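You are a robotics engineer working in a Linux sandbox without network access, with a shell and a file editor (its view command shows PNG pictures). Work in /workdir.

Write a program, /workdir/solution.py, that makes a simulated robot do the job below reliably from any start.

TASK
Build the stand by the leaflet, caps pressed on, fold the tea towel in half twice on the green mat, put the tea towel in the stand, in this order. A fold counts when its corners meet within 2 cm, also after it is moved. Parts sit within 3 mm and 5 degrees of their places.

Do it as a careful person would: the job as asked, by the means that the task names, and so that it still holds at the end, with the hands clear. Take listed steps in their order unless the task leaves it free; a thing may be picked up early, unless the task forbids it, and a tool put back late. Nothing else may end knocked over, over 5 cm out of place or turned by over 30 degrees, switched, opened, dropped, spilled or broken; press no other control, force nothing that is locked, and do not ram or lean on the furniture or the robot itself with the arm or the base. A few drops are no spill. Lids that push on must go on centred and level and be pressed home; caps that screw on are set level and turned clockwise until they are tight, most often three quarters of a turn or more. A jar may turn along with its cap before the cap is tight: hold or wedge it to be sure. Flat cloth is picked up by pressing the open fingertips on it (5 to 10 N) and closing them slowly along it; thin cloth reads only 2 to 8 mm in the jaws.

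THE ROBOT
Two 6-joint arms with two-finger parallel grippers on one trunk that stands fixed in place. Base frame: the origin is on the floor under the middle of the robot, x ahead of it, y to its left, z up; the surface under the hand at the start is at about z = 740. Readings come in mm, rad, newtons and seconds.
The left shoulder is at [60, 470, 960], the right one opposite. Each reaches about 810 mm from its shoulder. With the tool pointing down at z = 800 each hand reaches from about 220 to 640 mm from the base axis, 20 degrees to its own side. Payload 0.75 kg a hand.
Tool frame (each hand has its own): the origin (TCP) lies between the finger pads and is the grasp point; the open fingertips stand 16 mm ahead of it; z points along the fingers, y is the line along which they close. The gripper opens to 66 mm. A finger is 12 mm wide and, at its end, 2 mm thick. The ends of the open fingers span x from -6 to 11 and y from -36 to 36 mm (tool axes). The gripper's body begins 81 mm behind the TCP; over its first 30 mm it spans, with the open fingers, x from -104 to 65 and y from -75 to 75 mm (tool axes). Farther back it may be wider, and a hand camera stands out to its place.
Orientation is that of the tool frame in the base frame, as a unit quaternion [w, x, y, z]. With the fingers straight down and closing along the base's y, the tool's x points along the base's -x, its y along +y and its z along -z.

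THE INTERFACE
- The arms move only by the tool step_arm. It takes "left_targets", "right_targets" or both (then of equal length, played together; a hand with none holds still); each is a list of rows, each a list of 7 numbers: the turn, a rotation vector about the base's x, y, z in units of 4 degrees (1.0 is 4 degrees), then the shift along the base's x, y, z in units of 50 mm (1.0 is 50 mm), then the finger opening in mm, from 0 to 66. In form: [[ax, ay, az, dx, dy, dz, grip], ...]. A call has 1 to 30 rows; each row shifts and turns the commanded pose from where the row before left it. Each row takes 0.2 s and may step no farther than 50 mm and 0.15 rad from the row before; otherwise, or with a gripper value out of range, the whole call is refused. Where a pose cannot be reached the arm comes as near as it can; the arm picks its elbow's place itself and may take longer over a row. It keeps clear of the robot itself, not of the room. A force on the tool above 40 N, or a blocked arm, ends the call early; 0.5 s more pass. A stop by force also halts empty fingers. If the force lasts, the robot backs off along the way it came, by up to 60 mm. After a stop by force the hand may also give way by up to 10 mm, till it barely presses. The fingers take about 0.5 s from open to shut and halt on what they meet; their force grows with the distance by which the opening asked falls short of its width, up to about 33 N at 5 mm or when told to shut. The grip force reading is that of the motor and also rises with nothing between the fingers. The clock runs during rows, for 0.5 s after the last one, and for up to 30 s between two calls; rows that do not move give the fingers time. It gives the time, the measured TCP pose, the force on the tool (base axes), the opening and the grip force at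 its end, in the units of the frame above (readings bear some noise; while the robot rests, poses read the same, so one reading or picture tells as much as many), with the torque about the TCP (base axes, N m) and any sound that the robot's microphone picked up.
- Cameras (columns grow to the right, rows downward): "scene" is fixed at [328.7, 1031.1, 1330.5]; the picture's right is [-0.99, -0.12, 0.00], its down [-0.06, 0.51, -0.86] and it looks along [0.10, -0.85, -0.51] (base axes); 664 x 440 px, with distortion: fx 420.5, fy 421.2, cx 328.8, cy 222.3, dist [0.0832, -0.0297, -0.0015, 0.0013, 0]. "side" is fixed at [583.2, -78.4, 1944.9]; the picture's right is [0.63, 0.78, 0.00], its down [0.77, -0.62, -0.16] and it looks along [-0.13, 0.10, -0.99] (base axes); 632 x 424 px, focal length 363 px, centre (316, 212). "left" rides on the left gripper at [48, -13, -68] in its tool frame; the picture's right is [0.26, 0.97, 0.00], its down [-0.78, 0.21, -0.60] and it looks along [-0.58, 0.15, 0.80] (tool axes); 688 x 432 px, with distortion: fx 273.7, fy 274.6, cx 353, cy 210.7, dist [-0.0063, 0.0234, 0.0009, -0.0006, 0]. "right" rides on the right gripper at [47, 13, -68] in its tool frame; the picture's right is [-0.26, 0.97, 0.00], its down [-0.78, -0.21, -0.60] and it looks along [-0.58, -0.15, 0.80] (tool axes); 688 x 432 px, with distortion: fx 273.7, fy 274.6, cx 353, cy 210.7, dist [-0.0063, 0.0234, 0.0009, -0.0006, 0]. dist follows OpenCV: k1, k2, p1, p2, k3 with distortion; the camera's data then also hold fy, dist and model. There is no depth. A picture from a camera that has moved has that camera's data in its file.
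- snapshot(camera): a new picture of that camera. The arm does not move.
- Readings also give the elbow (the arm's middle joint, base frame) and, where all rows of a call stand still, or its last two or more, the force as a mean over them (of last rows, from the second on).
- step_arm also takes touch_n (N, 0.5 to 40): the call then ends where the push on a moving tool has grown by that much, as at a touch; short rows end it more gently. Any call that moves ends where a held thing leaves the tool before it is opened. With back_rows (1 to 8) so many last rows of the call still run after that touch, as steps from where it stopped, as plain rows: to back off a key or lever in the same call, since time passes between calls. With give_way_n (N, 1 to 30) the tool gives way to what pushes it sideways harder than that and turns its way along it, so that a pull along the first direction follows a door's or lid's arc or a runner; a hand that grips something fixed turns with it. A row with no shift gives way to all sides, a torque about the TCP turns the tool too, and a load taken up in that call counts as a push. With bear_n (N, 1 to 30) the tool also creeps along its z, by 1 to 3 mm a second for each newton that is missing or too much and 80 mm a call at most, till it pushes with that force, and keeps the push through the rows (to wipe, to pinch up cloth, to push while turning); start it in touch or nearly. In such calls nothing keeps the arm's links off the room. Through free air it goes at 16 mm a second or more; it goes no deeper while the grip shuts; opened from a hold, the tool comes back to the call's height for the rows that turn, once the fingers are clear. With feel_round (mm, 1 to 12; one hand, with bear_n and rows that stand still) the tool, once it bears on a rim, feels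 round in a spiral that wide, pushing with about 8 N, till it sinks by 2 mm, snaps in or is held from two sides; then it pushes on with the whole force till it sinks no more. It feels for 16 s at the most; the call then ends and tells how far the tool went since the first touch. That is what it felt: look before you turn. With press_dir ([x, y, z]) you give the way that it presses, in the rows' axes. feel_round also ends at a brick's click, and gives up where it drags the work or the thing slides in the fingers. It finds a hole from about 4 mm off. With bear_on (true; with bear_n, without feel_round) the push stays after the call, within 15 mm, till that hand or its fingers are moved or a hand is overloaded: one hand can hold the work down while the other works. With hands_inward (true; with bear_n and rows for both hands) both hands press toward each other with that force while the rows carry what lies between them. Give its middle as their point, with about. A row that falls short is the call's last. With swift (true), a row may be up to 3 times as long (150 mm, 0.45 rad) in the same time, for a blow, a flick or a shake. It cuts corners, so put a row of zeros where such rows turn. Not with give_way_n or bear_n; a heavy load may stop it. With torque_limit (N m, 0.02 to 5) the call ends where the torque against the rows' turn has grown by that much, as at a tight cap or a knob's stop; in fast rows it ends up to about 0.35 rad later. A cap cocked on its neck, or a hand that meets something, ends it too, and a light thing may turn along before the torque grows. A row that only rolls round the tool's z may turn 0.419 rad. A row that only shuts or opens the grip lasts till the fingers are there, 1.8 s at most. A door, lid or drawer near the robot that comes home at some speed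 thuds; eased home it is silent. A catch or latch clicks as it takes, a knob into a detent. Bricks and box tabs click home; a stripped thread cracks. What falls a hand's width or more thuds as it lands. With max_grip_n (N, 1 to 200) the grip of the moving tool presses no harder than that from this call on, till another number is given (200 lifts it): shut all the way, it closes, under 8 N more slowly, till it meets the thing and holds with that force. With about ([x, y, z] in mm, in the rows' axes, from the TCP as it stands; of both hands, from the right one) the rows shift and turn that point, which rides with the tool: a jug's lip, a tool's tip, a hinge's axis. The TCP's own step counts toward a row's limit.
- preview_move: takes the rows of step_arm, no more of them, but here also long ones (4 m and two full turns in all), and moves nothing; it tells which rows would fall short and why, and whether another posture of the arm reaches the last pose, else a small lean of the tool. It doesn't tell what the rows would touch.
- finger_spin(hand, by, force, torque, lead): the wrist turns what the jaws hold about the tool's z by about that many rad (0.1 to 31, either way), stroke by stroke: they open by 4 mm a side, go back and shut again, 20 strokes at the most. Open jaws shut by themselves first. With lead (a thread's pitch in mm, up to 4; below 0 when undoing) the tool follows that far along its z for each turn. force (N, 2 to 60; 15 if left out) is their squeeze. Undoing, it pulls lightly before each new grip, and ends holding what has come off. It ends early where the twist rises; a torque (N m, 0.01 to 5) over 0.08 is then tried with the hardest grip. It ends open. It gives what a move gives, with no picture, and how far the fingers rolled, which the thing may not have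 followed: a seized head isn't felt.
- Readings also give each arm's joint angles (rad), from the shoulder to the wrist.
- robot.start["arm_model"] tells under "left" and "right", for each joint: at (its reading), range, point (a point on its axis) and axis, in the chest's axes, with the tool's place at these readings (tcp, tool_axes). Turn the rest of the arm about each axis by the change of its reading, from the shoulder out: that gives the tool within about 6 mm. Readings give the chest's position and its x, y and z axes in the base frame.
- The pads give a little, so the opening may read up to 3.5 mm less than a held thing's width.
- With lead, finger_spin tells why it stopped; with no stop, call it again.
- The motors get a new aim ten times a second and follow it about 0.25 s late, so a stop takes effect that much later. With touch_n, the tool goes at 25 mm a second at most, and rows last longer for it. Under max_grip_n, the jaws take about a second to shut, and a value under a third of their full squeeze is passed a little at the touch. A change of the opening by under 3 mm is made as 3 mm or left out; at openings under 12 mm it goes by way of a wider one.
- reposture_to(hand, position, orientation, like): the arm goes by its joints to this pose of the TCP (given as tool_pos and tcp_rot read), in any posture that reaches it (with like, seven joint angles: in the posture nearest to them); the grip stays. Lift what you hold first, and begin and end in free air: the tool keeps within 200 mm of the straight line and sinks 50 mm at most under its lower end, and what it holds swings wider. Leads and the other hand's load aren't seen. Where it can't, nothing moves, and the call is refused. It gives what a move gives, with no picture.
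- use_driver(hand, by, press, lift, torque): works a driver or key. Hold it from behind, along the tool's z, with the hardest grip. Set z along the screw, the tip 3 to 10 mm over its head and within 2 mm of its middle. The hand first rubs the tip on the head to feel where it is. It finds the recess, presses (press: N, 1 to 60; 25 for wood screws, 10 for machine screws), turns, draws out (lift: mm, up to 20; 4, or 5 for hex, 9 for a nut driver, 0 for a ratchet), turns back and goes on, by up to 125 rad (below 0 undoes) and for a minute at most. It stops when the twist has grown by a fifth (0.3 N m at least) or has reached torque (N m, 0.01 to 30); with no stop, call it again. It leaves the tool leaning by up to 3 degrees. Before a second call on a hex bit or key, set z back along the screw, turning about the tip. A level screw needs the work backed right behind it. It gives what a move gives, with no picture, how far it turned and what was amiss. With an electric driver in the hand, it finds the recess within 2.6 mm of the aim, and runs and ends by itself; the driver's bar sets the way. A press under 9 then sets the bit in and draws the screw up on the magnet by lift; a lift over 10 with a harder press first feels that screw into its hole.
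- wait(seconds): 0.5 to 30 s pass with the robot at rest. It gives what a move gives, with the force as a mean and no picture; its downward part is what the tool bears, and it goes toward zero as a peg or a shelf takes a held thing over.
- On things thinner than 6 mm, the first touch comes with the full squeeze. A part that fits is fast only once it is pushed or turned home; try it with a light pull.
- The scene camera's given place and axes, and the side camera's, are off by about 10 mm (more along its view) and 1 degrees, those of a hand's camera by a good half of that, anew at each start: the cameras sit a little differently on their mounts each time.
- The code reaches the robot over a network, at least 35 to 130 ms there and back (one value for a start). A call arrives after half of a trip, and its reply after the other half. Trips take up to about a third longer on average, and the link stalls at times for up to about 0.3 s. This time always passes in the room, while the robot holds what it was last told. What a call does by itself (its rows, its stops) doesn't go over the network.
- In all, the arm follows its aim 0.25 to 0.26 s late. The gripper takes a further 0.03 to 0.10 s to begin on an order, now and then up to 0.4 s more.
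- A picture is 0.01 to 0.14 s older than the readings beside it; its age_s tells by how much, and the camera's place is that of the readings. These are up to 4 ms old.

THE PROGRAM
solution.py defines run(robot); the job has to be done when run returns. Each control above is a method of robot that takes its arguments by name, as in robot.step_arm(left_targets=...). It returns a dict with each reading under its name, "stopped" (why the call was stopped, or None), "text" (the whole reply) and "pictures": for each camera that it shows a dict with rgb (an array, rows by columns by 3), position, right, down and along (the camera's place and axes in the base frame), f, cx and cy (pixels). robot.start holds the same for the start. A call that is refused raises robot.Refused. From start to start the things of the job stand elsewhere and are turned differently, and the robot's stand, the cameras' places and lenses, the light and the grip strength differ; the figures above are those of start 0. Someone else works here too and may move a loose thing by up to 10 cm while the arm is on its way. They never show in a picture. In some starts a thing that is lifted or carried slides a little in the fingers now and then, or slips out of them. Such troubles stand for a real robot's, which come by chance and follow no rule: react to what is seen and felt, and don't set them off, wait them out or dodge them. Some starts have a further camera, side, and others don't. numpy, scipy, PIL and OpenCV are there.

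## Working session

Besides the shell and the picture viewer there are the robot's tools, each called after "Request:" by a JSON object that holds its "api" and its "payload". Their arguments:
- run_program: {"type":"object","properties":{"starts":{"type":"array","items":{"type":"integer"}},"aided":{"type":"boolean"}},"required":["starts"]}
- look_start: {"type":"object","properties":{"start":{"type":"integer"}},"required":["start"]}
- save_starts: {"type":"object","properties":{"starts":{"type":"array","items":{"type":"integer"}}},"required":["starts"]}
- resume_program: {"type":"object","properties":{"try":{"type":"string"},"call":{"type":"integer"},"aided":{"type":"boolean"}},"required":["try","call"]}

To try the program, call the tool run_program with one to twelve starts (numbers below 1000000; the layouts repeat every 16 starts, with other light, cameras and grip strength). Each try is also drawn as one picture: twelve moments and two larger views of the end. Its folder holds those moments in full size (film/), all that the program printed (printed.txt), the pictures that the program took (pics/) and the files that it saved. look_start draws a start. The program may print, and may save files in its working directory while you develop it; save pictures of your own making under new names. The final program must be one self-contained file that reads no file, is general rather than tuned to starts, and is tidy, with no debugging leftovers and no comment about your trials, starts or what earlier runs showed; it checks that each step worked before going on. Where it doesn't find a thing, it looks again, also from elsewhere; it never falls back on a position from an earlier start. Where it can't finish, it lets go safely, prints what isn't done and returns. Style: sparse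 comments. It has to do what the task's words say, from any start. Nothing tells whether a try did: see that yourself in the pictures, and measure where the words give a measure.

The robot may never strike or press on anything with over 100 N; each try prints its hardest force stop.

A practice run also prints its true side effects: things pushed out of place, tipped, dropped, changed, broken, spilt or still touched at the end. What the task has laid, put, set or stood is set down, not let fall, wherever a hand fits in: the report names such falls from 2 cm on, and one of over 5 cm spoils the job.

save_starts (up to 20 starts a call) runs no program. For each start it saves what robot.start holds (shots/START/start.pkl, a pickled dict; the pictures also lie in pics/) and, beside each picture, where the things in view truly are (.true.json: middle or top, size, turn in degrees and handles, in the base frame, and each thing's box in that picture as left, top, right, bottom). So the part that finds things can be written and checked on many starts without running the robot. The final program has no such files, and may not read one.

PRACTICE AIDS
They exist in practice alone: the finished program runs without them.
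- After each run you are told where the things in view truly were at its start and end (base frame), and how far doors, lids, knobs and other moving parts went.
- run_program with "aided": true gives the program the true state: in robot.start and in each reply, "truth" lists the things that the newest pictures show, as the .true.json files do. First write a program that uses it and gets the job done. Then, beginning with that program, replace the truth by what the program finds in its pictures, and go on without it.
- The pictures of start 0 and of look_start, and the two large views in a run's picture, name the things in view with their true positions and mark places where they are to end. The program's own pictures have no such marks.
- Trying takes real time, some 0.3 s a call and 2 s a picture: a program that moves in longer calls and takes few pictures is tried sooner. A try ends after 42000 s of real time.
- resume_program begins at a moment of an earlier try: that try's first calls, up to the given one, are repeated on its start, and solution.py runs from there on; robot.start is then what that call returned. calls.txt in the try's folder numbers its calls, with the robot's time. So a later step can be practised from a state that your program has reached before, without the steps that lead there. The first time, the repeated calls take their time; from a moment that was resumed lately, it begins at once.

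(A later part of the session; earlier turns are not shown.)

Request:
{"api": "resume_program", "payload": {"try": "079_start28", "call": 691, "aided": true}}

```text
start 28: the program ran to its end; ended at 1345 s after 90 calls; force stops 0; side effects: tea towel is still touched; picture: runs/083_start28/film.png
truly, at the start (base frame, mm): stand middle [481.0, -457.0, 779.0], turned -79.0 degrees; long slat middle [315.0, 302.0, 745.0], turned 96.0 degrees; long slat middle [391.0, 348.0, 754.0], turned -82.0 degrees; long slat middle [434.0, 354.0, 754.0], turned -82.0 degrees; long slat middle [476.0, 360.0, 754.0], turned -82.0 degrees; short slat middle [513.0, 406.0, 754.0], turned -82.0 degrees; short slat middle [555.0, 412.0, 754.0], turned -82.0 degrees; short slat middle [597.0, 418.0, 754.0], turned -82.0 degrees; short slat middle [680.0, 393.0, 751.0], turned -69.0 degrees; price board middle [481.0, -457.0, 778.0], turned -79.0 degrees; dowel cap middle [575.0, 238.0, 758.0], turned -51.0 degrees; dowel cap middle [651.0, 239.0, 758.0], turned 46.0 degrees; tea towel middle [481.0, -37.0, 741.0], its own corners [[408.0, 201.0, 757.0], [288.0, -178.0, 741.0], [550.0, -270.0, 741.0], [668.0, 111.0, 741.0]], 100% lying open; green mat top [485.0, -70.0, 740.0], turned -90.0 degrees; stand top [481.0, -457.0, 752.0], turned -79.0 degrees; slat board middle [497.0, 363.0, 744.0], turned -82.0 degrees
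truly, at the end (base frame, mm): stand middle [478.0, -458.0, 779.0], turned -79.0 degrees; long slat middle [497.0, -557.0, 757.0], turned -169.0 degrees; long slat middle [460.0, -359.0, 757.0], turned 10.0 degrees; long slat middle [496.0, -556.0, 779.0], turned 10.0 degrees; long slat middle [460.0, -360.0, 779.0], turned 10.0 degrees; short slat middle [606.0, -434.0, 768.0], turned 100.0 degrees; short slat middle [350.0, -481.0, 768.0], turned 100.0 degrees; short slat middle [606.0, -434.0, 790.0], turned 100.0 degrees; short slat middle [350.0, -481.0, 790.0], turned 101.0 degrees; price board middle [606.0, -434.0, 822.0], turned -80.0 degrees; dowel cap middle [575.0, 238.0, 758.0], turned -51.0 degrees; dowel cap middle [651.0, 239.0, 758.0], turned 46.0 degrees; tea towel middle [368.0, -30.0, 833.0], its own corners [[394.0, 26.0, 742.0], [392.0, -64.0, 741.0], [458.0, -25.0, 759.0], [437.0, -21.0, 747.0]], 12% lying open; green mat top [485.0, -70.0, 740.0], turned -90.0 degrees; stand top [478.0, -458.0, 752.0], turned -79.0 degrees; stand leaflet middle [792.0, -97.0, 873.0], turned -82.0 degrees
```

```bash
cd /workdir; grep -v "shot\|settle" runs/083_start28/log.txt | awk '/CHECKPOINT fold1/,0' | grep -v "PEEK.*end" | cut -c1-220
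```

```text
CHECKPOINT fold1 751 t 1296.7
END left [325.41 159.15 741.  ] [464.38 168.97 741.  ] 139.32 -265.96 0.74
END right [ 463.45 -234.31  741.  ] [ 327.54 -240.7   741.  ] 136.06 -87.31 0.83
RIDGE [395.19 -36.72 741.  ] 0.09 401.57 68.84
pressed [65.9   0.58 -0.3   0.4   0.01 -0.3  -0.18 16.2 ] [65.7   1.51  0.79 -0.12  0.25 -0.12 -0.09 14.  ]
PEEK 766 pressed [[454,174,742],[458,-227,741],[469,-225,741],[466,167,741]] gaps [12,-7,-1] [11,2,0]
    in ridge [[59.0, 211.0, 1.0], [63.0, -190.0, 0.0], [74.0, -188.0, 0.0], [71.0, 204.0, 0.0]]
   STOP stopped in row 4 (left hand): the held thing left the tool; the commanded pose is now the measured one []
half [50.6   0.81  0.87  0.1   0.2  -0.31 -0.01 11.3 ] [51.7   1.57 -1.39  0.15 -0.08  0.1  -0.45 11.3 ]
PEEK 771 half [[462,160,742],[457,-217,741],[472,-214,741],[473,154,741]] gaps [11,-6,-1] [15,3,0]
    in ridge [[67.0, 197.0, 1.0], [62.0, -180.0, 0.0], [77.0, -177.0, 0.0], [78.0, 191.0, 0.0]]
shut [ 8.4   2.35  2.19  0.19  0.09 -0.3  -0.04 11.1 ] [ 8.6   2.33 -2.06  0.23 -0.2  -0.13 -0.35 11.5 ]
PEEK 774 shut [[456,151,742],[454,-207,741],[475,-199,741],[468,140,741]] gaps [12,-11,-1] [21,8,0]
    in ridge [[61.0, 188.0, 1.0], [59.0, -170.0, 0.0], [80.0, -162.0, 0.0], [73.0, 177.0, 0.0]]
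up60 [ 6.3   3.38  3.42 -1.17  0.31  0.21  0.72 -2.8 ] [ 4.8  -0.53 -3.37 -2.36 -0.39  0.14 -0.25 -2.9 ]
PEEK 776 up60 [[450,137,741],[452,-185,741],[479,-169,741],[462,126,741]] gaps [12,-11,0] [27,16,0]
    in ridge [[55.0, 174.0, 0.0], [57.0, -148.0, 0.0], [84.0, -132.0, 0.0], [67.0, 163.0, 0.0]]
up140 [ 6.3   0.81  2.46 -1.81  0.27  0.29  0.53 -2.7 ] [ 4.8  -2.66 -0.67 -2.05 -0.33  0.36  0.03 -1.9 ]
PEEK 778 up140 [[425,61,741],[432,-97,741],[467,-81,741],[435,48,741]] gaps [10,-13,0] [35,16,0]
    in ridge [[30.0, 98.0, 0.0], [37.0, -60.0, 0.0], [72.0, -44.0, 0.0], [40.0, 85.0, 0.0]]
   STOP out of reach ['left hand out of reach, approached as far as the arm can: row 4 (row 4: the arm would meet the other arm; short by 6.0 mm and 0.0 rad)']
Traceback (most recent call last):
  File "solution.py", line 1971, in run
    job.fold_across(); checkpoint(job, 'fold2')
    ~~~~~~~~~~~~~~~^^
  File "solution.py", line 1865, in fold_across
    self.move_together(both((start, 195, 0)), speed=80); tell('up195')  #dev
    ~~~~~~~~~~~~~~~~~~^^^^^^^^^^^^^^^^^^^^^^^^^^^^^^^^^
  File "solution.py", line 363, in move_together
    raise Trouble(f'a move was stopped: {stopped}')
<run_path>.Trouble: a move was stopped: out of reach
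```

```bash
cd /workdir/dev && cat > t30.py <<'EOF'
from lib import *
# scene peeks cropped round the mat: RUN tags(comma; or -skip) [zoom] [dx,dy] [hand shot tags]
r=sys.argv[1]; tags=sys.argv[2].lstrip('-').split(','); neg=sys.argv[2].startswith('-')
z=float(sys.argv[3]) if len(sys.argv)>3 else 1.25
dx,dy=eval(sys.argv[4]) if len(sys.argv)>4 else (0,0)
P,L=peeks(r); g=P[0].astype(int); m=(g[...,1]>1.3*g[...,0])&(g[...,1]>1.15*g[...,2])&(g[...,1]>40); y,x=np.median(np.argwhere(m),0).astype(int)
w,h=int(187/z),int(140/z)
x=int(np.clip(x+dx,w,P[0].shape[1]-w)); y=int(np.clip(y+dy-35,h,P[0].shape[0]-h))
ims=[cv2.resize(p[y-h:y+h,x-w:x+w],(375,280),interpolation=cv2.INTER_CUBIC) for p,l in zip(P,L) if (l in tags)!=neg]; lab=[l for l in L if (l in tags)!=neg]
for s in shots(r,tint=False):
    if len(sys.argv)>5 and s.tag in sys.argv[5].split(','): ims.append(s.rgb[:280,165:540]); lab.append(s.tag+' '+s.arm.name)
grid(ims,cols=4,labels=lab)
EOF
python3 t30.py 083_start28 laid1,pressed,half,shut,up60,up140 1.25 "(-30,-40)"
```

```text
(no output)
```

View /workdir/view/a.png

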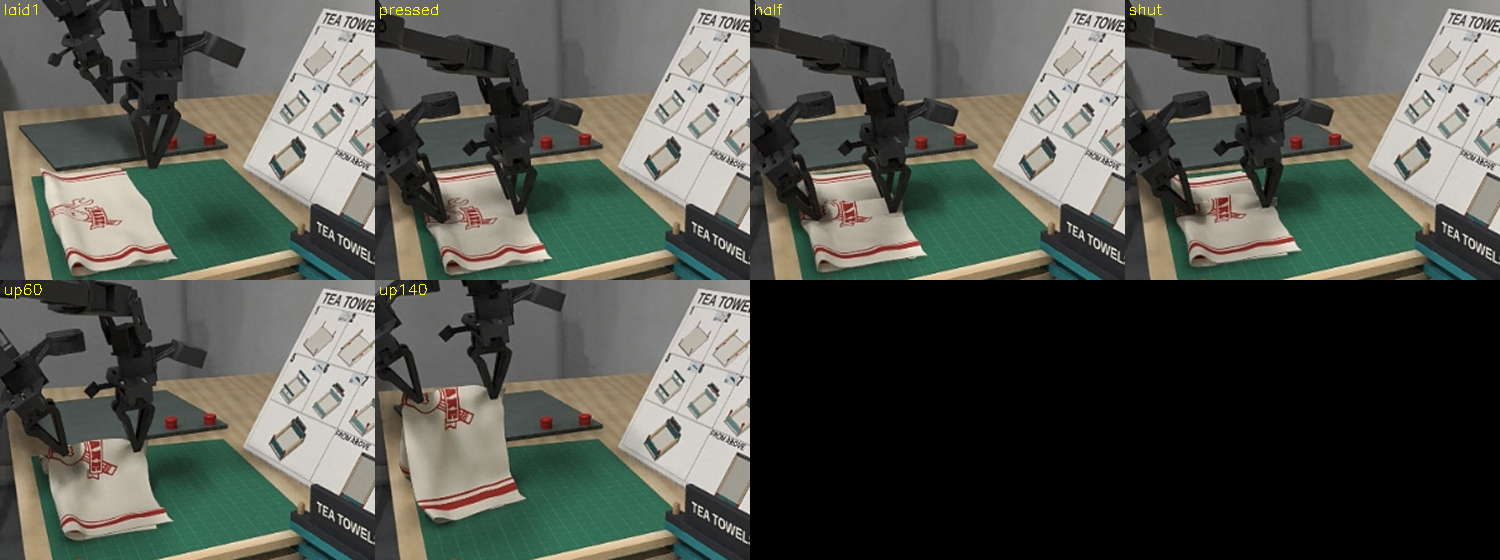

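```bash
cd /workdir
cp src/h_towel.py dev/h_towel_083.py; for r in 080 083; do grep -v "shot\|settle" runs/${r}_start28/log.txt | awk '/CORNER left/,/CHECKPOINT fold1/' | cut -c1-200; done; grep -h "laid1" runs/04[2-9]*/log.txt runs/05*/log.txt runs/06*/log.txt | sed 's/.*gaps//' | sort -u
```

```text
CORNER left [574.93 152.67 741.  ] 2.0 0.93
PINCH left 22.5 2.5 [-5.9  6.7  8.2] [7.33 7.75 6.77]
CORNER right [ 568.86 -242.12  741.  ] -4.0 0.94
PINCH right 0.0 2.5 [-7.5 -6.7  8.3] [ 5.96 -8.1   5.03]
span 299.26 2.5 2.5
PEEK 735 hang [[516,167,781],[521,-224,764],[571,-200,1001],[563,120,995]] gaps [47,-47,214] [50,24,237]
PEEK 740 edge [[452,168,746],[458,-230,741],[434,-194,784],[425,128,777]] gaps [-27,-40,31] [-24,36,43]
FAR edge [ 459.39  164.99  454.   -235.5 ] [0.83 0.93] lower [ 7.39 -3.01 -4.   -5.5 ] top [ 34.39  36.99  20.   -41.5 ]
PEEK 744 edge [[457,173,745],[457,-226,741],[458,-188,763],[454,136,760]] gaps [-3,-37,15] [1,38,22]
FAR edge [ 462.96  159.27  451.55 -231.71] [0.96 0.93] lower [  5.96 -13.73  -5.45  -5.71] top [  8.96  23.27  -6.45 -43.71]
released [457.25 -36.22] -1.67 [ -4.17 -13.7    4.27] [-1.37 12.75  2.49]
PEEK 749 laid1 [[460,177,741],[456,-224,741],[456,-229,743],[467,168,742]] gaps [7,-9,1] [0,-5,2]
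CHECKPOINT fold1 753 t 1298.5
CORNER left [575.38 153.08 741.  ] 2.5 0.92
PINCH left 22.5 2.5 [-5.   5.6  8. ] [7.1  6.45 6.69]
CORNER right [ 566.84 -241.89  741.  ] -5.0 0.9
PINCH right 0.0 2.1 [-7.2 -6.   8.2] [ 5.2  -8.92  4.95]
span 299.06 2.5 2.1
PEEK 733 hang [[503,170,781],[526,-229,772],[573,-208,1008],[563,119,994]] gaps [60,-51,213] [47,21,236]
PEEK 738 edge [[447,169,748],[460,-229,741],[436,-197,786],[423,128,777]] gaps [-24,-41,29] [-24,32,45]
FAR edge [ 457.5   166.72  456.55 -234.33] [0.77 0.89] lower [10.5  -2.28 -3.45 -5.33] top [ 34.5   38.72  20.55 -37.33]
PEEK 742 edge [[452,172,747],[459,-226,741],[465,-188,766],[453,137,760]] gaps [1,-35,13] [6,38,25]
FAR edge [ 461.58  158.46  454.06 -232.3 ] [0.97 0.92] lower [  9.58 -13.54  -4.94  -6.3 ] top [  8.58  21.46 -10.94 -44.3 ]
released [457.82 -36.92] -1.1 [ -3.35 -12.38   3.77] [-2.02 12.26  2.64]
PEEK 747 laid1 [[454,174,742],[459,-227,741],[470,-225,741],[466,167,741]] gaps [12,-7,-1] [11,2,0]
CHECKPOINT fold1 751 t 1296.7
 [-24,-1,1] [2,5,1]
 [-3,-7,2] [4,0,2]
 [-31,-11,2] [-37,-6,1]
 [-33,-2,2] [-3,4,2]
 [-4,-8,2] [2,-1,2]
 [-6,-11,2] [-10,-4,1]
 [34,-20,0] [12,-16,0]
 [4,-12,2] [4,-6,2]
 [5,-5,0] [4,1,1]
```

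```bash
cd /workdir/dev && python3 t41.py 083_start28 700 752 edge
```

```text
[('edge', 736), ('edge', 737), ('edge', 740), ('edge', 741)]
```

View /workdir/view/a.png

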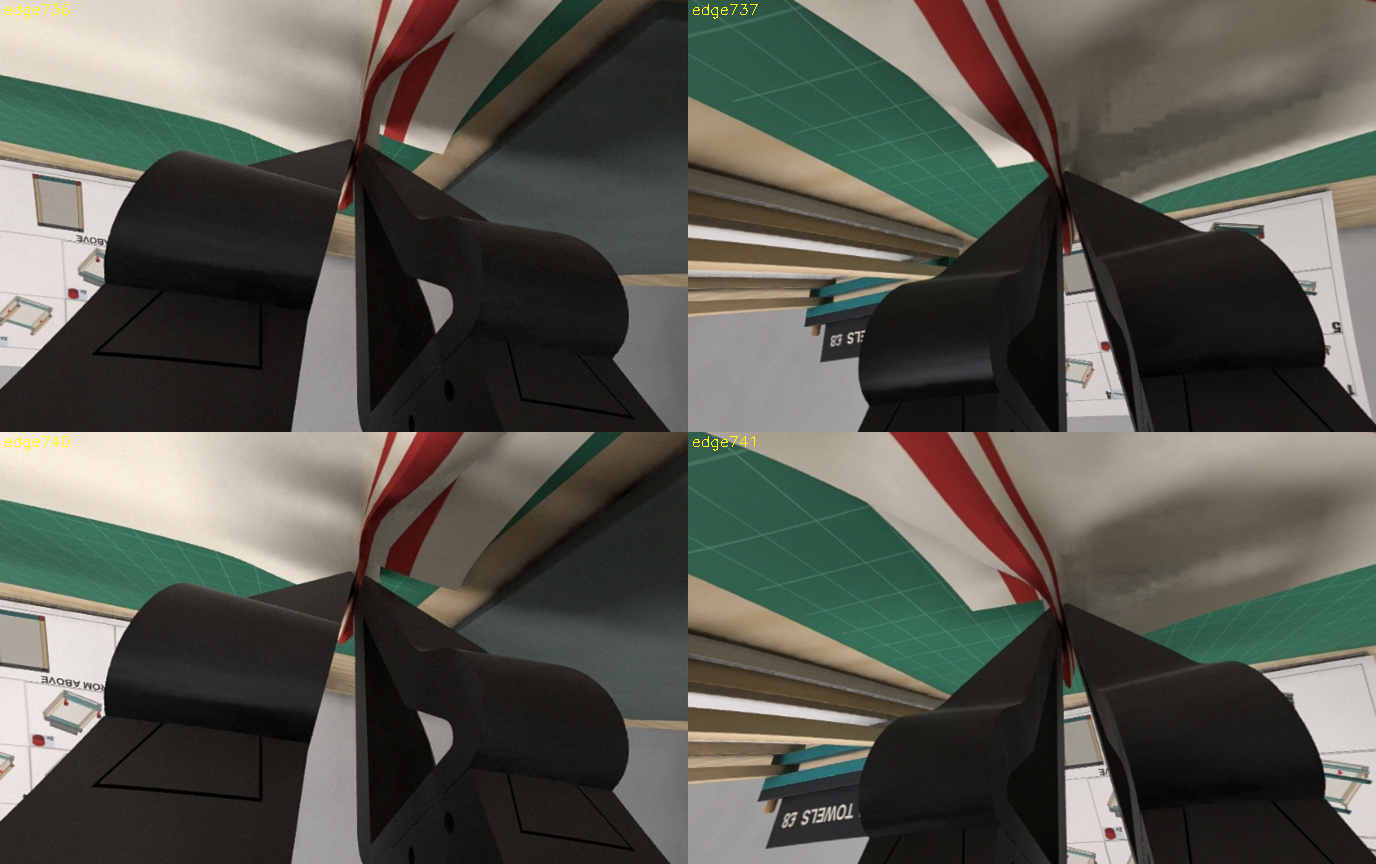

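```bash
cd /workdir/dev && awk '/CHECKPOINT part 9/,/CHECKPOINT cap 2/' ../runs/079_start22/log.txt | grep -v "settle\|home\|survey" | cut -c1-150
```

```text
CHECKPOINT part 9 of the stand 517 t 938.8
   shot 520 left cap t 943.6 [375.35  57.36 840.75]
TROUBLE 520 a cap is not where it was | add_cap set_cap pass_cap measure_cap
PEEK 521 trouble [[236,254,741],[244,-144,741],[518,-152,741],[513,247,741]] gaps [277,-7,0] [274,-8,0]
   shot 525 right cap t 954.0 [ 330.41 -457.31  892.13]
SLATS [607.99 344.9  757.   502.27 281.29 757.  ]
   shot 556 left cap t 1000.0 [514.65 275.49 843.49]
   shot 559 left cap t 1003.8 [474.03 317.44 864.68]
   cap [503.37 280.06 748.75] 0.76 [0.75 0.81 0.8  0.8  0.77 0.81 0.82]
CAP [503.92 280.06 749.75] [-0.12 -0.99  0.07] 0.82
TAKE cap 22.1 [-0.51  2.45  9.28] [33.  0.]
TURN [ 0.27 -0.15  0.95]
   shot 573 left cap t 1027.1 [356.18 -10.98 840.51]
   shot 576 left cap t 1031.3 [339.75  50.04 862.43]
   cap [343.13   4.68 750.85] 0.91 [0.89 0.81 0.86 0.86 0.83 0.84 0.84]
CAP [343.13   4.68 750.85] [0. 0. 1.] 0.91
   shot 579 right cap t 1040.1 [348.89  15.8  834.58]
   shot 583 right cap t 1045.2 [341.5  -43.56 861.39]
   cap [343.33   4.41 751.  ] 0.94 [0.93 0.82 0.86 0.86 0.84 0.87 0.87]
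CAP [343.33   4.41 751.  ] [0. 0. 1.] 0.94
TAKE cap 22.7 [-1.96  0.07 10.32] [-0.  0.]
   shot 592 right stub t 1060.1 [ 340.16 -456.46  856.18]
STUB [-0.5 -0.5  0. ] 0.95 in hand [-1.58 -0.03 -0.1 ] 0.97
   touch [ 0.03 -0.38  0.88] [-0.6 -0.7  9.3]
   press 3 [ 0.76 -0.13 -0.13] [ 0.08 -0.22  0.03] [ 0.   0.4 11.3]
   press 5 [ 0.78  0.23 -1.5 ] [ 0.01 -0.36  0.05] [ 2.3 -0.2  4.3]
   press 7 [-0.31 -0.32 -2.18] [-0.11 -0.26  0.18] [ 2.8 -1.   2.8]
   press 10 [-1.05  0.04 -3.18] [-0.03  0.1   0.08] [3.8 0.3 2.7]
   press 14 [-0.85  0.27 -1.69] [-0.04  0.2  -0.02] [ 2.9  0.2 13.1]
   press 18 [-0.3   0.19 -1.18] [-0.26  0.15  0.1 ] [ 4.6  1.9 16. ]
   press 22 [ 0.01  0.27 -1.8 ] [-0.33  0.02  0.35] [ 5.3 -0.2 18.3]
   press 2 [ 0.28  0.3  -0.52] [-0.21  0.05  0.35] [ 6.4  1.3 15.1]
   shot 616 right cap t 1091.6 [ 330.09 -456.38  890.22]
   shot 618 right cap t 1093.4 [ 343.16 -454.87  844.16]
   shot 621 right cap t 1097.2 [ 289.77 -480.54  864.13]
   cap [ 319.15 -455.31  806.2 ] 0.87 [0.84 0.77 0.77 0.81 0.8  0.8  0.79]
CAP [ 319.15 -455.31  806.2 ] [0. 0. 1.] 0.87
CAPPED [-0.85 -0.3   1.24]
   press 5 [-1.04 -0.21 -0.47] [-0.12  0.14  0.4 ] [-0.8 -1.2 11.1]
   SOUND 626 heard: snap
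   press 12 [-0.81 -0.21 -0.59] [-0.23  0.13  0.4 ] [ 1.2 -0.3 12.9]
   press 20 [-0.62 -0.27 -0.21] [-0.22  0.01  0.41] [ 2.3 -1.3 23.3]
   press 26 [-0.62 -0.27 -0.1 ] [-0.22  0.01  0.41] [ 3.4 -0.5 27.7]
   press 30 [-0.62 -0.46 -0.2 ] [-0.22  0.02  0.41] [ 2.   0.2 30.8]
PROUD -0.01
   shot 635 right stand t 1116.3 [ 290.8  -294.8   946.65]
   shot 637 right stand t 1120.2 [ 538.89 -391.41  944.27]
STAND [ 423.74 -328.45  751.54] 12.84 0.66457295 moved [-0.72  0.14 -0.27] [ 0.01 -0.01 -0.05]
CHECKPOINT cap 1 637 t 1120.2
   shot 639 left cap t 1123.7 [619.37 341.46 841.41]
   shot 642 left cap t 1127.5 [573.2  374.2  864.91]
   cap [606.18 345.3  758.05] 0.96 [0.93 0.87 0.83 0.88 0.88 0.85 0.87]
CAP [606.18 345.3  758.05] [0. 0. 1.] 0.96
TAKE cap 22.4 [-1.82 -0.79 11.94] [-0.  0.]
   shot 654 right cap t 1153.1 [354.35   9.28 832.09]
   shot 657 right cap t 1157.3 [345.93 -44.5  861.98]
   cap [349.21   3.3  749.65] 0.93 [0.92 0.84 0.87 0.87 0.85 0.87 0.87]
CAP [349.21   3.3  749.65] [0. 0. 1.] 0.93
TAKE cap 22.7 [-1.2  -0.85 12.32] [-0.  0.]
   shot 665 right stub t 1170.1 [ 290.35 -247.26  858.84]
STUB [-0.7  0.   0. ] 0.94 in hand [0.24 0.09 0.02] 0.96
   touch [-0.32 -0.29  0.08] [0.1 0.3 2.2]
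   press 3 [-0.33 -0.13 -0.4 ] [ 0.18 -0.01  0.03] [2.6 1.7 2.5]
   press 5 [-0.02 -0.31 -0.78] [ 0.09 -0.06  0.19] [1.  0.7 5. ]
   press 7 [ 0.1  -0.28 -0.29] [ 0.05 -0.23  0.19] [2.3 1.9 3.3]
   press 10 [-0.3  -0.76 -2.7 ] [0.05 0.06 0.21] [3.7 3.2 1.6]
   press 14 [-2.42 -2.66 -5.22] [-0.48  0.55  0.25] [3.  1.7 2.4]
   SOUND 681 heard: snap
   press 18 [-1.91 -2.68 -2.02] [-0.34  0.37  0.27] [-0.1  0.2 17. ]
   press 2 [-1.81 -2.58 -0.  ] [-0.34  0.37  0.27] [ 0.6  1.2 16.9]
   shot 688 right cap t 1201.2 [ 283.14 -252.75  889.93]
   shot 690 right cap t 1203.0 [ 288.63 -246.38  843.03]
   shot 693 right cap t 1206.8 [ 266.33 -299.66  863.85]
   cap [ 271.56 -262.15  802.75] 0.86 [0.85 0.79 0.77 0.82 0.82 0.8  0.8 ]
CAP [ 271.56 -262.15  802.75] [0. 0. 1.] 0.86
CAPPED [-3.13 -2.21 -2.19]
   press 5 [ 0.5  -2.16 -0.02] [-0.04 -0.12  0.06] [-1.6 -0.5 15.1]
   press 12 [ 0.36 -2.17 -0.01] [0.01 0.04 0.06] [ 0.3  1.1 17.5]
   press 20 [ 0.33 -2.15 -0.17] [-0.15 -0.17  0.17] [-0.2  1.7 22.2]
   press 26 [ 0.43 -2.15 -0.1 ] [-0.15 -0.17  0.17] [-0.5  0.6 30.9]
   press 30 [ 0.42 -2.15 -0.1 ] [-0.15 -0.17  0.17] [ 0.6  0.7 34.5]
PROUD 0.64
   shot 709 right stand t 1227.8 [ 290.06 -294.87  944.53]
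   shot 711 right stand t 1231.8 [ 538.26 -392.97  944.04]
STAND [ 421.94 -329.45  751.51] 13.76 0.73315895 moved [-1.98 -0.57 -0.02] [ 0.02 -0.01  0.92]
CHECKPOINT cap 2 711 t 1231.8
```

```bash
cd /workdir/dev && python3 - <<'EOF'
from lib import *
S=shots('079_start22'); Q=[s for s in S if s.n in (573,579,592,654,665,688)]
S=shots('079_start28'); Q+=[s for s in S if s.n in (712,722,740)]
grid([s.rgb[:260] for s in Q],labels=[s.tag+str(s.n) for s in Q],cols=3,scale=0.75)
EOF
```

```text
(no output)
```

View /workdir/view/a.png

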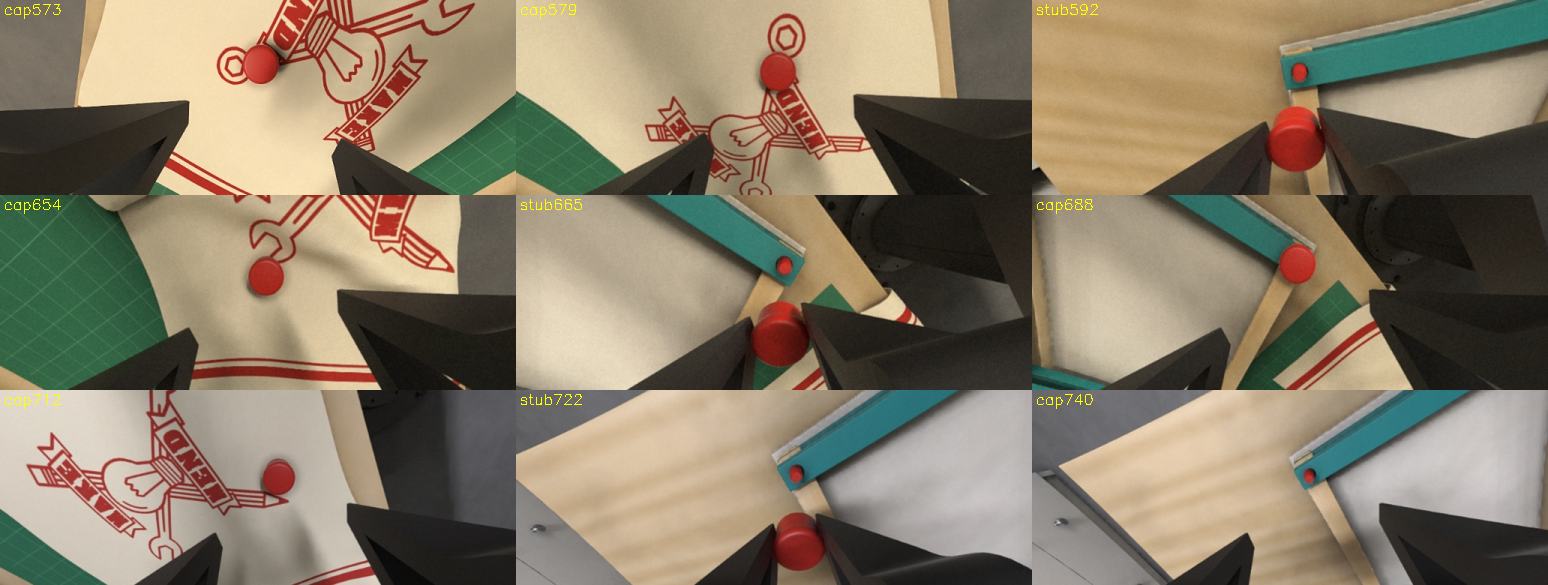

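```bash
cd /workdir
cp dev/h_towel_079.py src/h_towel.py && python3 - <<'EOF'
exec(open('dev/ed.py').read())
sub('src/h_towel.py',
("return max(self.mat[1, 3] + np.clip(-self.mat[1, 3], -30, 30), apply(self.stand, STAND_BOX[0])[:, 1].max() + 230)",
 "return max(self.mat[1, 3] + np.clip(-self.mat[1, 3], -15, 15), apply(self.stand, STAND_BOX[0])[:, 1].max() + 225)"),
('''    def square_towel(self):
        """Slides the open towel until both of its far corners are in reach; returns its pose."""''',
'''    def square_towel(self, ahead):
        """Slides the open towel until it lies square, so far ahead of the mat's middle; returns its pose."""'''),
("home = frame([self.mat[0, 3] - 42, self.lane(), CLOTH])","home = frame([self.mat[0, 3] + ahead, self.lane(), CLOTH])"),
("np.clip((home - towel)[0, 3], -60, 30), arm.side * 130, 0])","np.clip((home - towel)[0, 3], -60, 45), arm.side * 145, 0])"),
("for spot in spots.values()) < 20:","for spot in spots.values()) < 16:"),
("towel = self.square_towel()\n","towel = self.square_towel(-42)\n"),
("edge = shifted(edge, [-8, 12, 0])","edge = shifted(edge, [-8, 10, 0])"),
("        span += 54\n","        span += 60\n"))
sub('src/i_run.py',("self.square_towel()","self.square_towel(22)"))
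sub('src/g_build.py',
("SWAP = np.array([350.0, 0.0, CLOTH])\n",""),
("by laying them on the towel.","by laying them on the mat."),
("self.mat = self.stand = self.board = None","self.mat = self.swap = self.stand = self.board = None"),
("        self.mat = find_mat(shots)\n","        self.mat = find_mat(shots)\n        self.swap = np.array([self.mat[0, 3] - 154, 0.3 * self.mat[1, 3], TABLE])\n"),
("""        pose = frame(SWAP, rz(0 if held[0, 0] < 0 else np.pi))
        level = CARRY[arm.name] + held[2, 3]
        self.put(arm, held, pose, CARRY[arm.name], frame([410, 0.8 * arm.goal[1, 3], level], arm.goal[:3, :3]))
""","""        pose = frame(self.swap, rz(np.sign(held[0, 0]) * arm.side * np.pi / 2))
        self.put(arm, held, pose, CARRY[arm.name])
"""),
("if norm(pose[:2, 3] - SWAP[:2]) < 30:","if norm(pose[:2, 3] - self.swap[:2]) < 30:"),
("""        tool = tool_pose(SWAP, arm.natural_heading(SWAP) * 0.5, way * rad(35))
        place = frame(SWAP + 13 * UP, (tool @ held)[:3, :3])""","""        tool = tool_pose(self.swap, -arm.side * np.pi / 2, way * rad(35))
        place = frame(self.swap + [0, arm.side * 100 * (way < 0), 13], (tool @ held)[:3, :3])"""),
("if norm(pose[:2, 3] - SWAP[:2]) > 35:","if norm(pose[:2, 3] - self.swap[:2]) > 35:"),
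("pose = frame(SWAP + CAP_HEIGHT / 2 * UP, rz(arm.natural_heading(SWAP)))","pose = frame(self.swap + CAP_HEIGHT / 2 * UP, rz(arm.natural_heading(self.swap)))"))
EOF
grep -n SWAP src/*.py; awk '/TROUBLE 740/,/CHECKPOINT cap 1/' runs/079_start28/log.txt | grep -E "TAKE|STUB|touch|press|SOUND|SLATS" | head -20 | cut -c1-150;  awk '/CHECKPOINT part 8/,0' runs/079_start25/log.txt | grep -E "TAKE|HELD|BAR|pivot|SLID|PECK" | head -24 | cut -c1-150; grep -h -A1 "TAKE right price" runs/079_start2[28]/log.txt | grep -c HELD;  awk '/CHECKPOINT part 8/,/CHECKPOINT part 9/' runs/079_start2[28]/log.txt | grep -E "HELD|pivot|SLID|PECK"| cut -c1-150
```

```text
SLATS [652.98 226.7  757.  ]
TAKE cap 22.5 [-1.27 -0.64 12.74] [-14.   0.]
TAKE cap 22.5 [-2.04 -0.03 11.92] [-0.  0.]
STUB [-0.4  0.1  0. ] 0.91 in hand [-0.84  0.71 -0.06] 0.97
   touch [0.16 0.37 1.  ] [-1.1  0.   5.6]
   press 3 [ 0.37 -0.16 -0.01] [-0.15 -0.33 -0.01] [-0.2  0.   7.4]
   press 5 [ 0.57 -0.26 -0.22] [-0.15 -0.45  0.1 ] [ 0.5 -0.7 10.4]
   press 7 [ 0.67 -0.36 -0.1 ] [-0.15 -0.45  0.1 ] [ 0.  -0.2 13.8]
   press 10 [-1.37  0.25 -5.26] [-0.01  0.24  0.21] [ 3.3 -1.3  1.6]
   press 14 [-2.    0.33 -4.59] [-0.02  0.24  0.2 ] [ 2.4 -0.5  9.8]
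   SOUND 816 heard: snap
   press 18 [-1.48 -0.34 -1.52] [ 0.1  -0.    0.31] [-2.   0.6 23.7]
   press 2 [-1.5  -0.37 -0.21] [-0.03  0.01  0.31] [-0.2  0.  26.7]
   press 5 [-1.32 -0.35  0.3 ] [-0.19  0.01 -0.14] [ 0.9 -1.3 12.5]
   press 12 [-1.34 -0.48 -0.11] [-0.31  0.04 -0.03] [ 1.8 -1.6 17.5]
   press 20 [-1.22 -0.55 -0.19] [-0.18  0.01  0.2 ] [ 0.5 -1.9 23.1]
   press 26 [-1.22 -0.74 -0.2 ] [-0.18  0.01  0.2 ] [ 1.2 -2.  27.4]
   press 30 [-1.22 -0.75 -0.2 ] [-0.18  0.01  0.2 ] [ 0.8 -1.9 32.7]
BAR price board [ 525.7  -576.55  739.24] 12.17 0.76 1
TAKE right price board 6.8 [-2.26  1.68 47.88] [-0.  0.]
HELD [-2.26  0.   47.88] 0.12 [-0.47  0.02] 0.26856643
BAR price board [ 529.86 -577.21  740.43] 12.17 0.68 1
TAKE right price board 6.8 [-1.7  -1.24 47.13] [-0.  0.]
HELD [-1.7  -0.18 47.12] -0.14 [-0.35 -0.01] 0.35633537
      pivot 0.33 0.36788106
      pivot 1.69 0.39065507
SLID
BAR price board [ 526.08 -580.85  738.67] 11.63 0.73 1
TAKE right price board 6.8 [-1.13 -1.26 47.31] [-0.  0.]
HELD [-1.13 -0.21 47.31] -0.26 [-0.2  -0.01] 0.22393066
BAR price board [ 526.28 -581.01  739.01] 11.87 0.67 1
TAKE right price board 6.8 [ 0.42 -0.86 47.27] [-0.  0.]
HELD [ 0.42  0.15 47.27] -0.15 [-0.34  0.01] 0.17210418
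BAR price board [ 524.33 -580.68  739.4 ] 12.59 0.6 1
TAKE right price board 6.8 [-1.45 -1.67 46.89] [-0.  0.]
HELD [-1.45 -0.17 46.89] -0.06 [-0.49  0.  ] 0.30145377
      pivot 1.83 0.3169119
      pivot 1.62 0.24168274
      pivot -0.17 0.16027544
PECK price board 0 [-7.6 -0.2] -2.0 [ 0.54 -0.44 -0.3  -0.44] [ 0.79 -0.56  1.11 -0.56] [-4.9 -0.3  2.5]
BAR price board [ 523.17 -581.55  738.99] 12.06 0.76 1
TAKE right price board 6.8 [-1.64  0.82 46.62] [-0.  0.]
0
HELD [-3.18  0.35 46.32] 0.15 [-0.48  0.  ] 0.7657433
      pivot -0.04 0.7650544
      pivot -0.11 0.6968145
      pivot 0.64 0.63643783
PECK price board 0 [-5.53 -8.29] 0.67 [ 0.86 -0.02  0.87 -0.02] [-1.01 -0.64  0.11 -0.64] [-1.7 -1.2  0.6]
HELD [-1.81  0.27 46.94] 0.21 [-0.46  0.05] 0.7774407
      pivot -0.28 0.7943599
      pivot -2.0 0.7592587
SLID
HELD [-2.25  0.16 45.74] 0.42 [-0.32 -0.05] 0.7018645
      pivot -0.2 0.6970335
      pivot -1.33 0.73691213
SLID
HELD [-1.34  0.11 47.16] 0.42 [-0.24 -0.03] 0.6124907
      pivot -0.27 0.62218875
      pivot -1.26 0.70371175
SLID
HELD [-1.61  0.34 46.  ] 0.62 [-0.39  0.04] 0.6461819
      pivot -0.23 0.67327195
      pivot -0.46 0.7705404
      pivot 1.31 0.68491876
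PECK price board 0 [ -4.92 -10.21] 1.54 [ 0.56 -0.24  0.65 -0.24] [-1.29  0.68  0.03  0.67] [-2.1 -0.4  0.6]
```

```bash
cd /workdir && cat > dev/e41.py <<'EOF'
VARIANTS = {}
def run(robot):
    try:
        P.update(VARIANTS.get(start_number(), {}))
        job = Job(robot)
        job.prepare(); job.survey_stand()
        job.fold_lengthwise(); checkpoint(job, 'fold1')
        job.fold_across(); checkpoint(job, 'fold2')
        job.look(job.left, apply(job.open_end, [-60, 0, 0]), -0.5, 260, 13, 12, 'folded')
    except Exception:
        say(traceback.format_exc())
EOF
python3 dev/build.py dev/devtools.py dev/e41.py
```

```text
(no output)
```

Request:
{"api": "run_program", "payload": {"starts": [2,13], "aided": true}}

```text
start 2: the program ran to its end; ended at 298 s after 182 calls; force stops 0; side effects: none; picture: runs/084_start2/film.png
truly, at the start (base frame, mm): stand middle [503.0, -452.0, 779.0], turned -92.0 degrees; long slat middle [317.0, 219.0, 754.0], turned 80.0 degrees; long slat middle [376.0, 346.0, 754.0], turned -91.0 degrees; long slat middle [419.0, 346.0, 754.0], turned -91.0 degrees; long slat middle [462.0, 345.0, 754.0], turned -91.0 degrees; short slat middle [505.0, 384.0, 754.0], turned -91.0 degrees; short slat middle [548.0, 384.0, 754.0], turned -91.0 degrees; short slat middle [628.0, 419.0, 754.0], turned -96.0 degrees; short slat middle [716.0, 313.0, 745.0], turned 92.0 degrees; price board middle [503.0, -452.0, 778.0], turned -92.0 degrees; dowel cap middle [547.0, 194.0, 758.0], turned 164.0 degrees; dowel cap middle [609.0, 207.0, 758.0], turned 115.0 degrees; tea towel middle [490.0, -91.0, 741.0], its own corners [[287.0, 60.0, 741.0], [418.0, -320.0, 741.0], [683.0, -240.0, 745.0], [553.0,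 140.0, 741.0]], 100% lying open; green mat top [485.0, -70.0, 740.0], turned -90.0 degrees; stand top [503.0, -452.0, 752.0], turned -92.0 degrees; slat board middle [483.0, 345.0, 744.0], turned -91.0 degrees
truly, at the end (base frame, mm): stand middle [503.0, -452.0, 779.0], turned -92.0 degrees; long slat middle [317.0, 219.0, 754.0], turned 80.0 degrees; long slat middle [376.0, 346.0, 754.0], turned -91.0 degrees; long slat middle [419.0, 346.0, 754.0], turned -91.0 degrees; long slat middle [462.0, 345.0, 754.0], turned -91.0 degrees; short slat middle [505.0, 384.0, 754.0], turned -91.0 degrees; short slat middle [548.0, 384.0, 754.0], turned -91.0 degrees; short slat middle [628.0, 419.0, 754.0], turned -96.0 degrees; short slat middle [716.0, 313.0, 745.0], turned 92.0 degrees; price board middle [503.0, -452.0, 778.0], turned -92.0 degrees; dowel cap middle [547.0, 194.0, 758.0], turned 164.0 degrees; dowel cap middle [609.0, 207.0, 758.0], turned 115.0 degrees; tea towel middle [410.0, -102.0, 746.0], its own corners [[531.0, -63.0, 741.0], [500.0, -84.0, 759.0], [514.0, -68.0, 756.0], [526.0, -70.0, 743.0]], 28% lying open; green mat top [485.0, -70.0, 740.0], turned -90.0 degrees; stand top [503.0, -452.0, 752.0], turned -92.0 degrees; stand leaflet middle [743.0, -75.0, 873.0], turned -100.0 degrees

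start 13: the program ran to its end; ended at 242 s after 143 calls; force stops 0; side effects: none; picture: runs/084_start13/film.png
truly, at the start (base frame, mm): stand middle [410.0, -343.0, 779.0], turned -89.0 degrees; long slat middle [281.0, 477.0, 754.0], turned -93.0 degrees; long slat middle [324.0, 475.0, 754.0], turned -93.0 degrees; long slat middle [367.0, 472.0, 754.0], turned -93.0 degrees; long slat middle [409.0, 470.0, 754.0], turned -93.0 degrees; short slat middle [746.0, 437.0, 745.0], turned 68.0 degrees; short slat middle [497.0, 506.0, 754.0], turned -93.0 degrees; short slat middle [539.0, 504.0, 754.0], turned -93.0 degrees; short slat middle [582.0, 502.0, 754.0], turned -93.0 degrees; price board middle [410.0, -343.0, 778.0], turned -89.0 degrees; dowel cap middle [452.0, 323.0, 758.0], turned -36.0 degrees; dowel cap middle [568.0, 324.0, 758.0], turned 119.0 degrees; tea towel middle [412.0, -16.0, 741.0], its own corners [[233.0, 162.0, 741.0], [308.0, -231.0, 742.0], [582.0, -190.0, 741.0], [507.0, 205.0, 741.0]], 100% lying open; green mat top [435.0, 30.0, 740.0], turned -90.0 degrees; stand top [410.0, -343.0, 752.0], turned -89.0 degrees; slat board middle [431.0, 469.0, 744.0], turned -93.0 degrees
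truly, at the end (base frame, mm): stand middle [410.0, -343.0, 779.0], turned -89.0 degrees; long slat middle [281.0, 477.0, 754.0], turned -93.0 degrees; long slat middle [324.0, 475.0, 754.0], turned -93.0 degrees; long slat middle [367.0, 472.0, 754.0], turned -93.0 degrees; long slat middle [409.0, 470.0, 754.0], turned -93.0 degrees; short slat middle [746.0, 437.0, 745.0], turned 68.0 degrees; short slat middle [497.0, 506.0, 754.0], turned -93.0 degrees; short slat middle [539.0, 504.0, 754.0], turned -93.0 degrees; short slat middle [582.0, 502.0, 754.0], turned -93.0 degrees; price board middle [410.0, -343.0, 778.0], turned -89.0 degrees; dowel cap middle [452.0, 323.0, 758.0], turned -36.0 degrees; dowel cap middle [568.0, 324.0, 758.0], turned 119.0 degrees; tea towel middle [427.0, 18.0, 743.0], its own corners [[349.0, 208.0, 741.0], [604.0, -87.0, 741.0], [608.0, -79.0, 742.0], [342.0, 196.0, 743.0]], 51% lying open; green mat top [435.0, 30.0, 740.0], turned -90.0 degrees; stand top [410.0, -343.0, 752.0], turned -89.0 degrees; slat board middle [431.0, 469.0, 744.0], turned -93.0 degrees
```

```bash
cd /workdir/dev; ./lg.sh "laid1|turned|SCOOP|lifted|GRIP|FAR |pinned|PEEK.*(laid|half|opened|fold2)|END" 084 | sed 's/PEEK [0-9]* \([a-z0-9]*\) [^ ]* /\1 /'
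```

```text
== 084_start13
FAR edge [ 423.9   222.94  424.78 -177.74] [0.95 0.93] lower [ 7.9   3.94 12.78  3.26] top [ 36.9   51.94  40.78 -34.74]
FAR edge [ 425.13  225.24  423.25 -177.79] [0.96 0.92] lower [ 7.13  5.24 11.25  2.21] top [ 10.13  46.24  10.25 -39.79]
laid1 gaps [-6,-5,2] [5,3,1]
turned gaps [-7,-12,2] [4,8,1]
END left [247.85 118.36 741.  ] [354.28 210.69 741.  ] 140.9 -229.06 0.87
   STOP out of reach ["right hand out of reach, approached as far as the arm can: row 22 (row 22: the arm would meet the robot's body; short by 5.0 mm and 0.0 rad)"]
    raise Trouble(f'a move was stopped: {stopped}')
<run_path>.Trouble: a move was stopped: out of reach
== 084_start2
FAR edge [ 471.77  150.35  470.78 -251.85] [0.93 0.91] lower [ 5.77 -0.65  1.78 -3.85] top [ 39.77  41.35  33.78 -40.85]
FAR edge [ 473.    152.86  470.31 -250.22] [0.93 0.92] lower [ 5.   -0.14  1.31 -4.22] top [  8.    37.86   2.31 -45.22]
laid1 gaps [2,-6,1] [5,0,1]
turned gaps [-4,-7,2] [8,-1,1]
END right [ 393.93 -222.97  741.  ] [ 286.42 -136.97  741.  ] 137.68 -128.66 0.78
SCOOP [10.1  -7.6  -6.9  21.1  -3.71 -1.21  2.53] [ 2.9   1.4  -7.   11.5  -3.3  -4.02  2.01]
   lifted 6.9 2.7
lifted gaps [-5,-9,2] [2,-1,19]
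GRIP [[  1.41 -10.8   -7.77]
FAR [534.25 -76.57 741.  ] 1.5 0.77 [201.98 -86.95   0.  ]
FAR [529.02 -74.31 741.  ] 0.0 0.9 [200.48 -81.45   0.  ]
   pinned [-54.84  58.56  21.3    0.1 ] [-57.08 -47.45  19.96  -3.49]
laid gaps [-6,-8,1] [1,-1,17] second [46,41,-13] [39,34,-29] worst 68
half gaps [-6,-7,2] [-14,18,15] second [58,55,-24] [66,30,-37] worst 90
opened gaps [-5,-7,3] [9,11,8] second [26,15,-8] [12,-3,-13] worst 31
fold2 gaps [-5,-7,2] [14,16,-3] second [31,21,-18] [12,-2,-13] worst 42
```

```bash
cd /workdir/dev && python3 t30.py 084_start2 scooped,lifted,laid,half,opened,fold2 1.6 "(0,15)" open,folded
```

```text
(no output)
```

View /workdir/view/a.png

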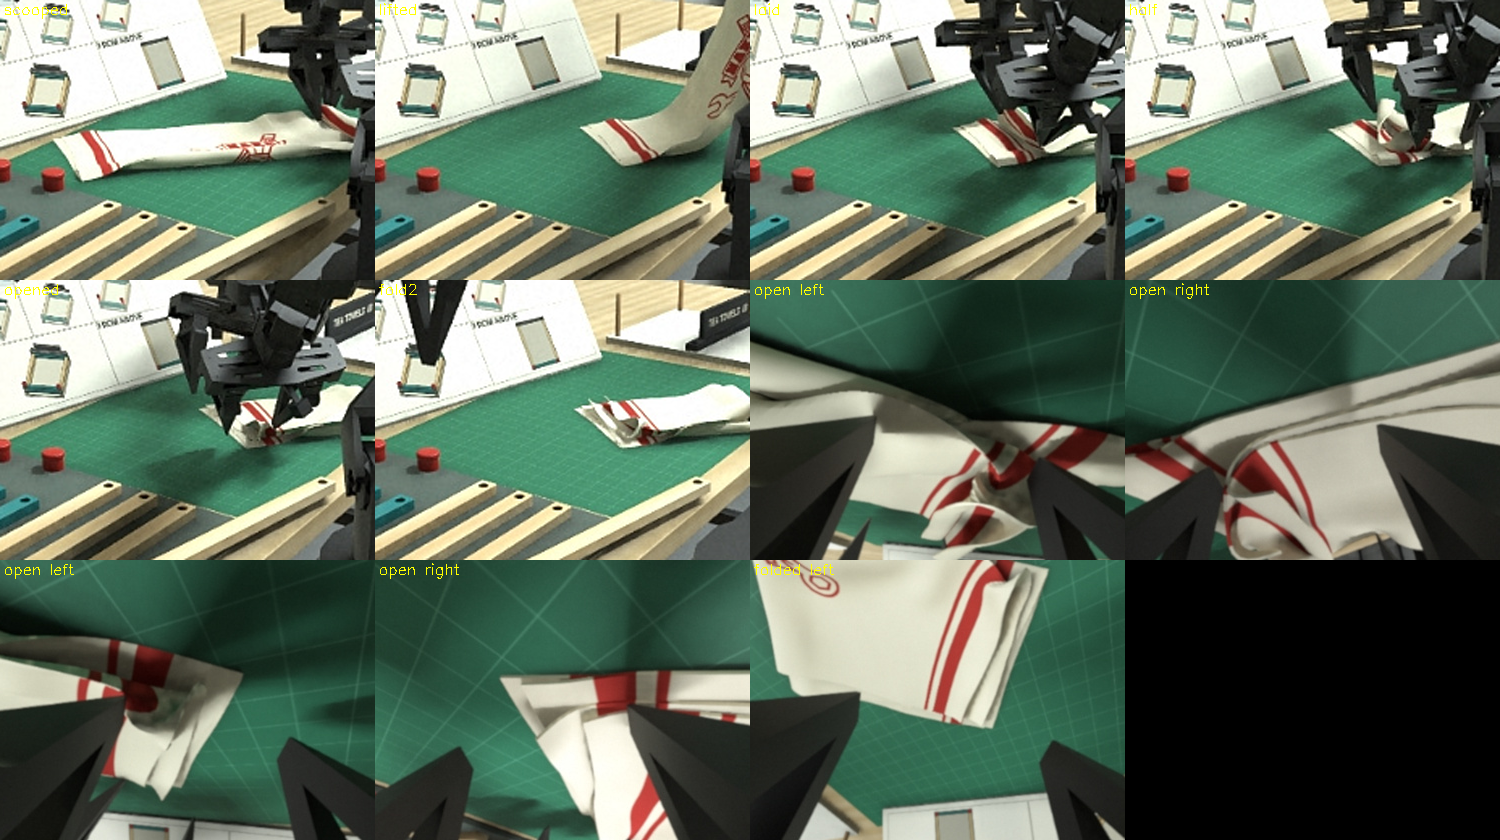

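```bash
cd /workdir/dev && python3 - <<'EOF'
from lib import *
S=shots('084_start2',tint=False); Q=[s for s in S if s.tag in ('open','folded')]
ims=[Q[-1].rgb[0:200,300:520],Q[0].rgb[100:300,270:490],Q[1].rgb[100:300,210:430],Q[2].rgb[60:260,220:440]]
grid(ims,cols=4,scale=1.8)
EOF
```

```text
(no output)
```

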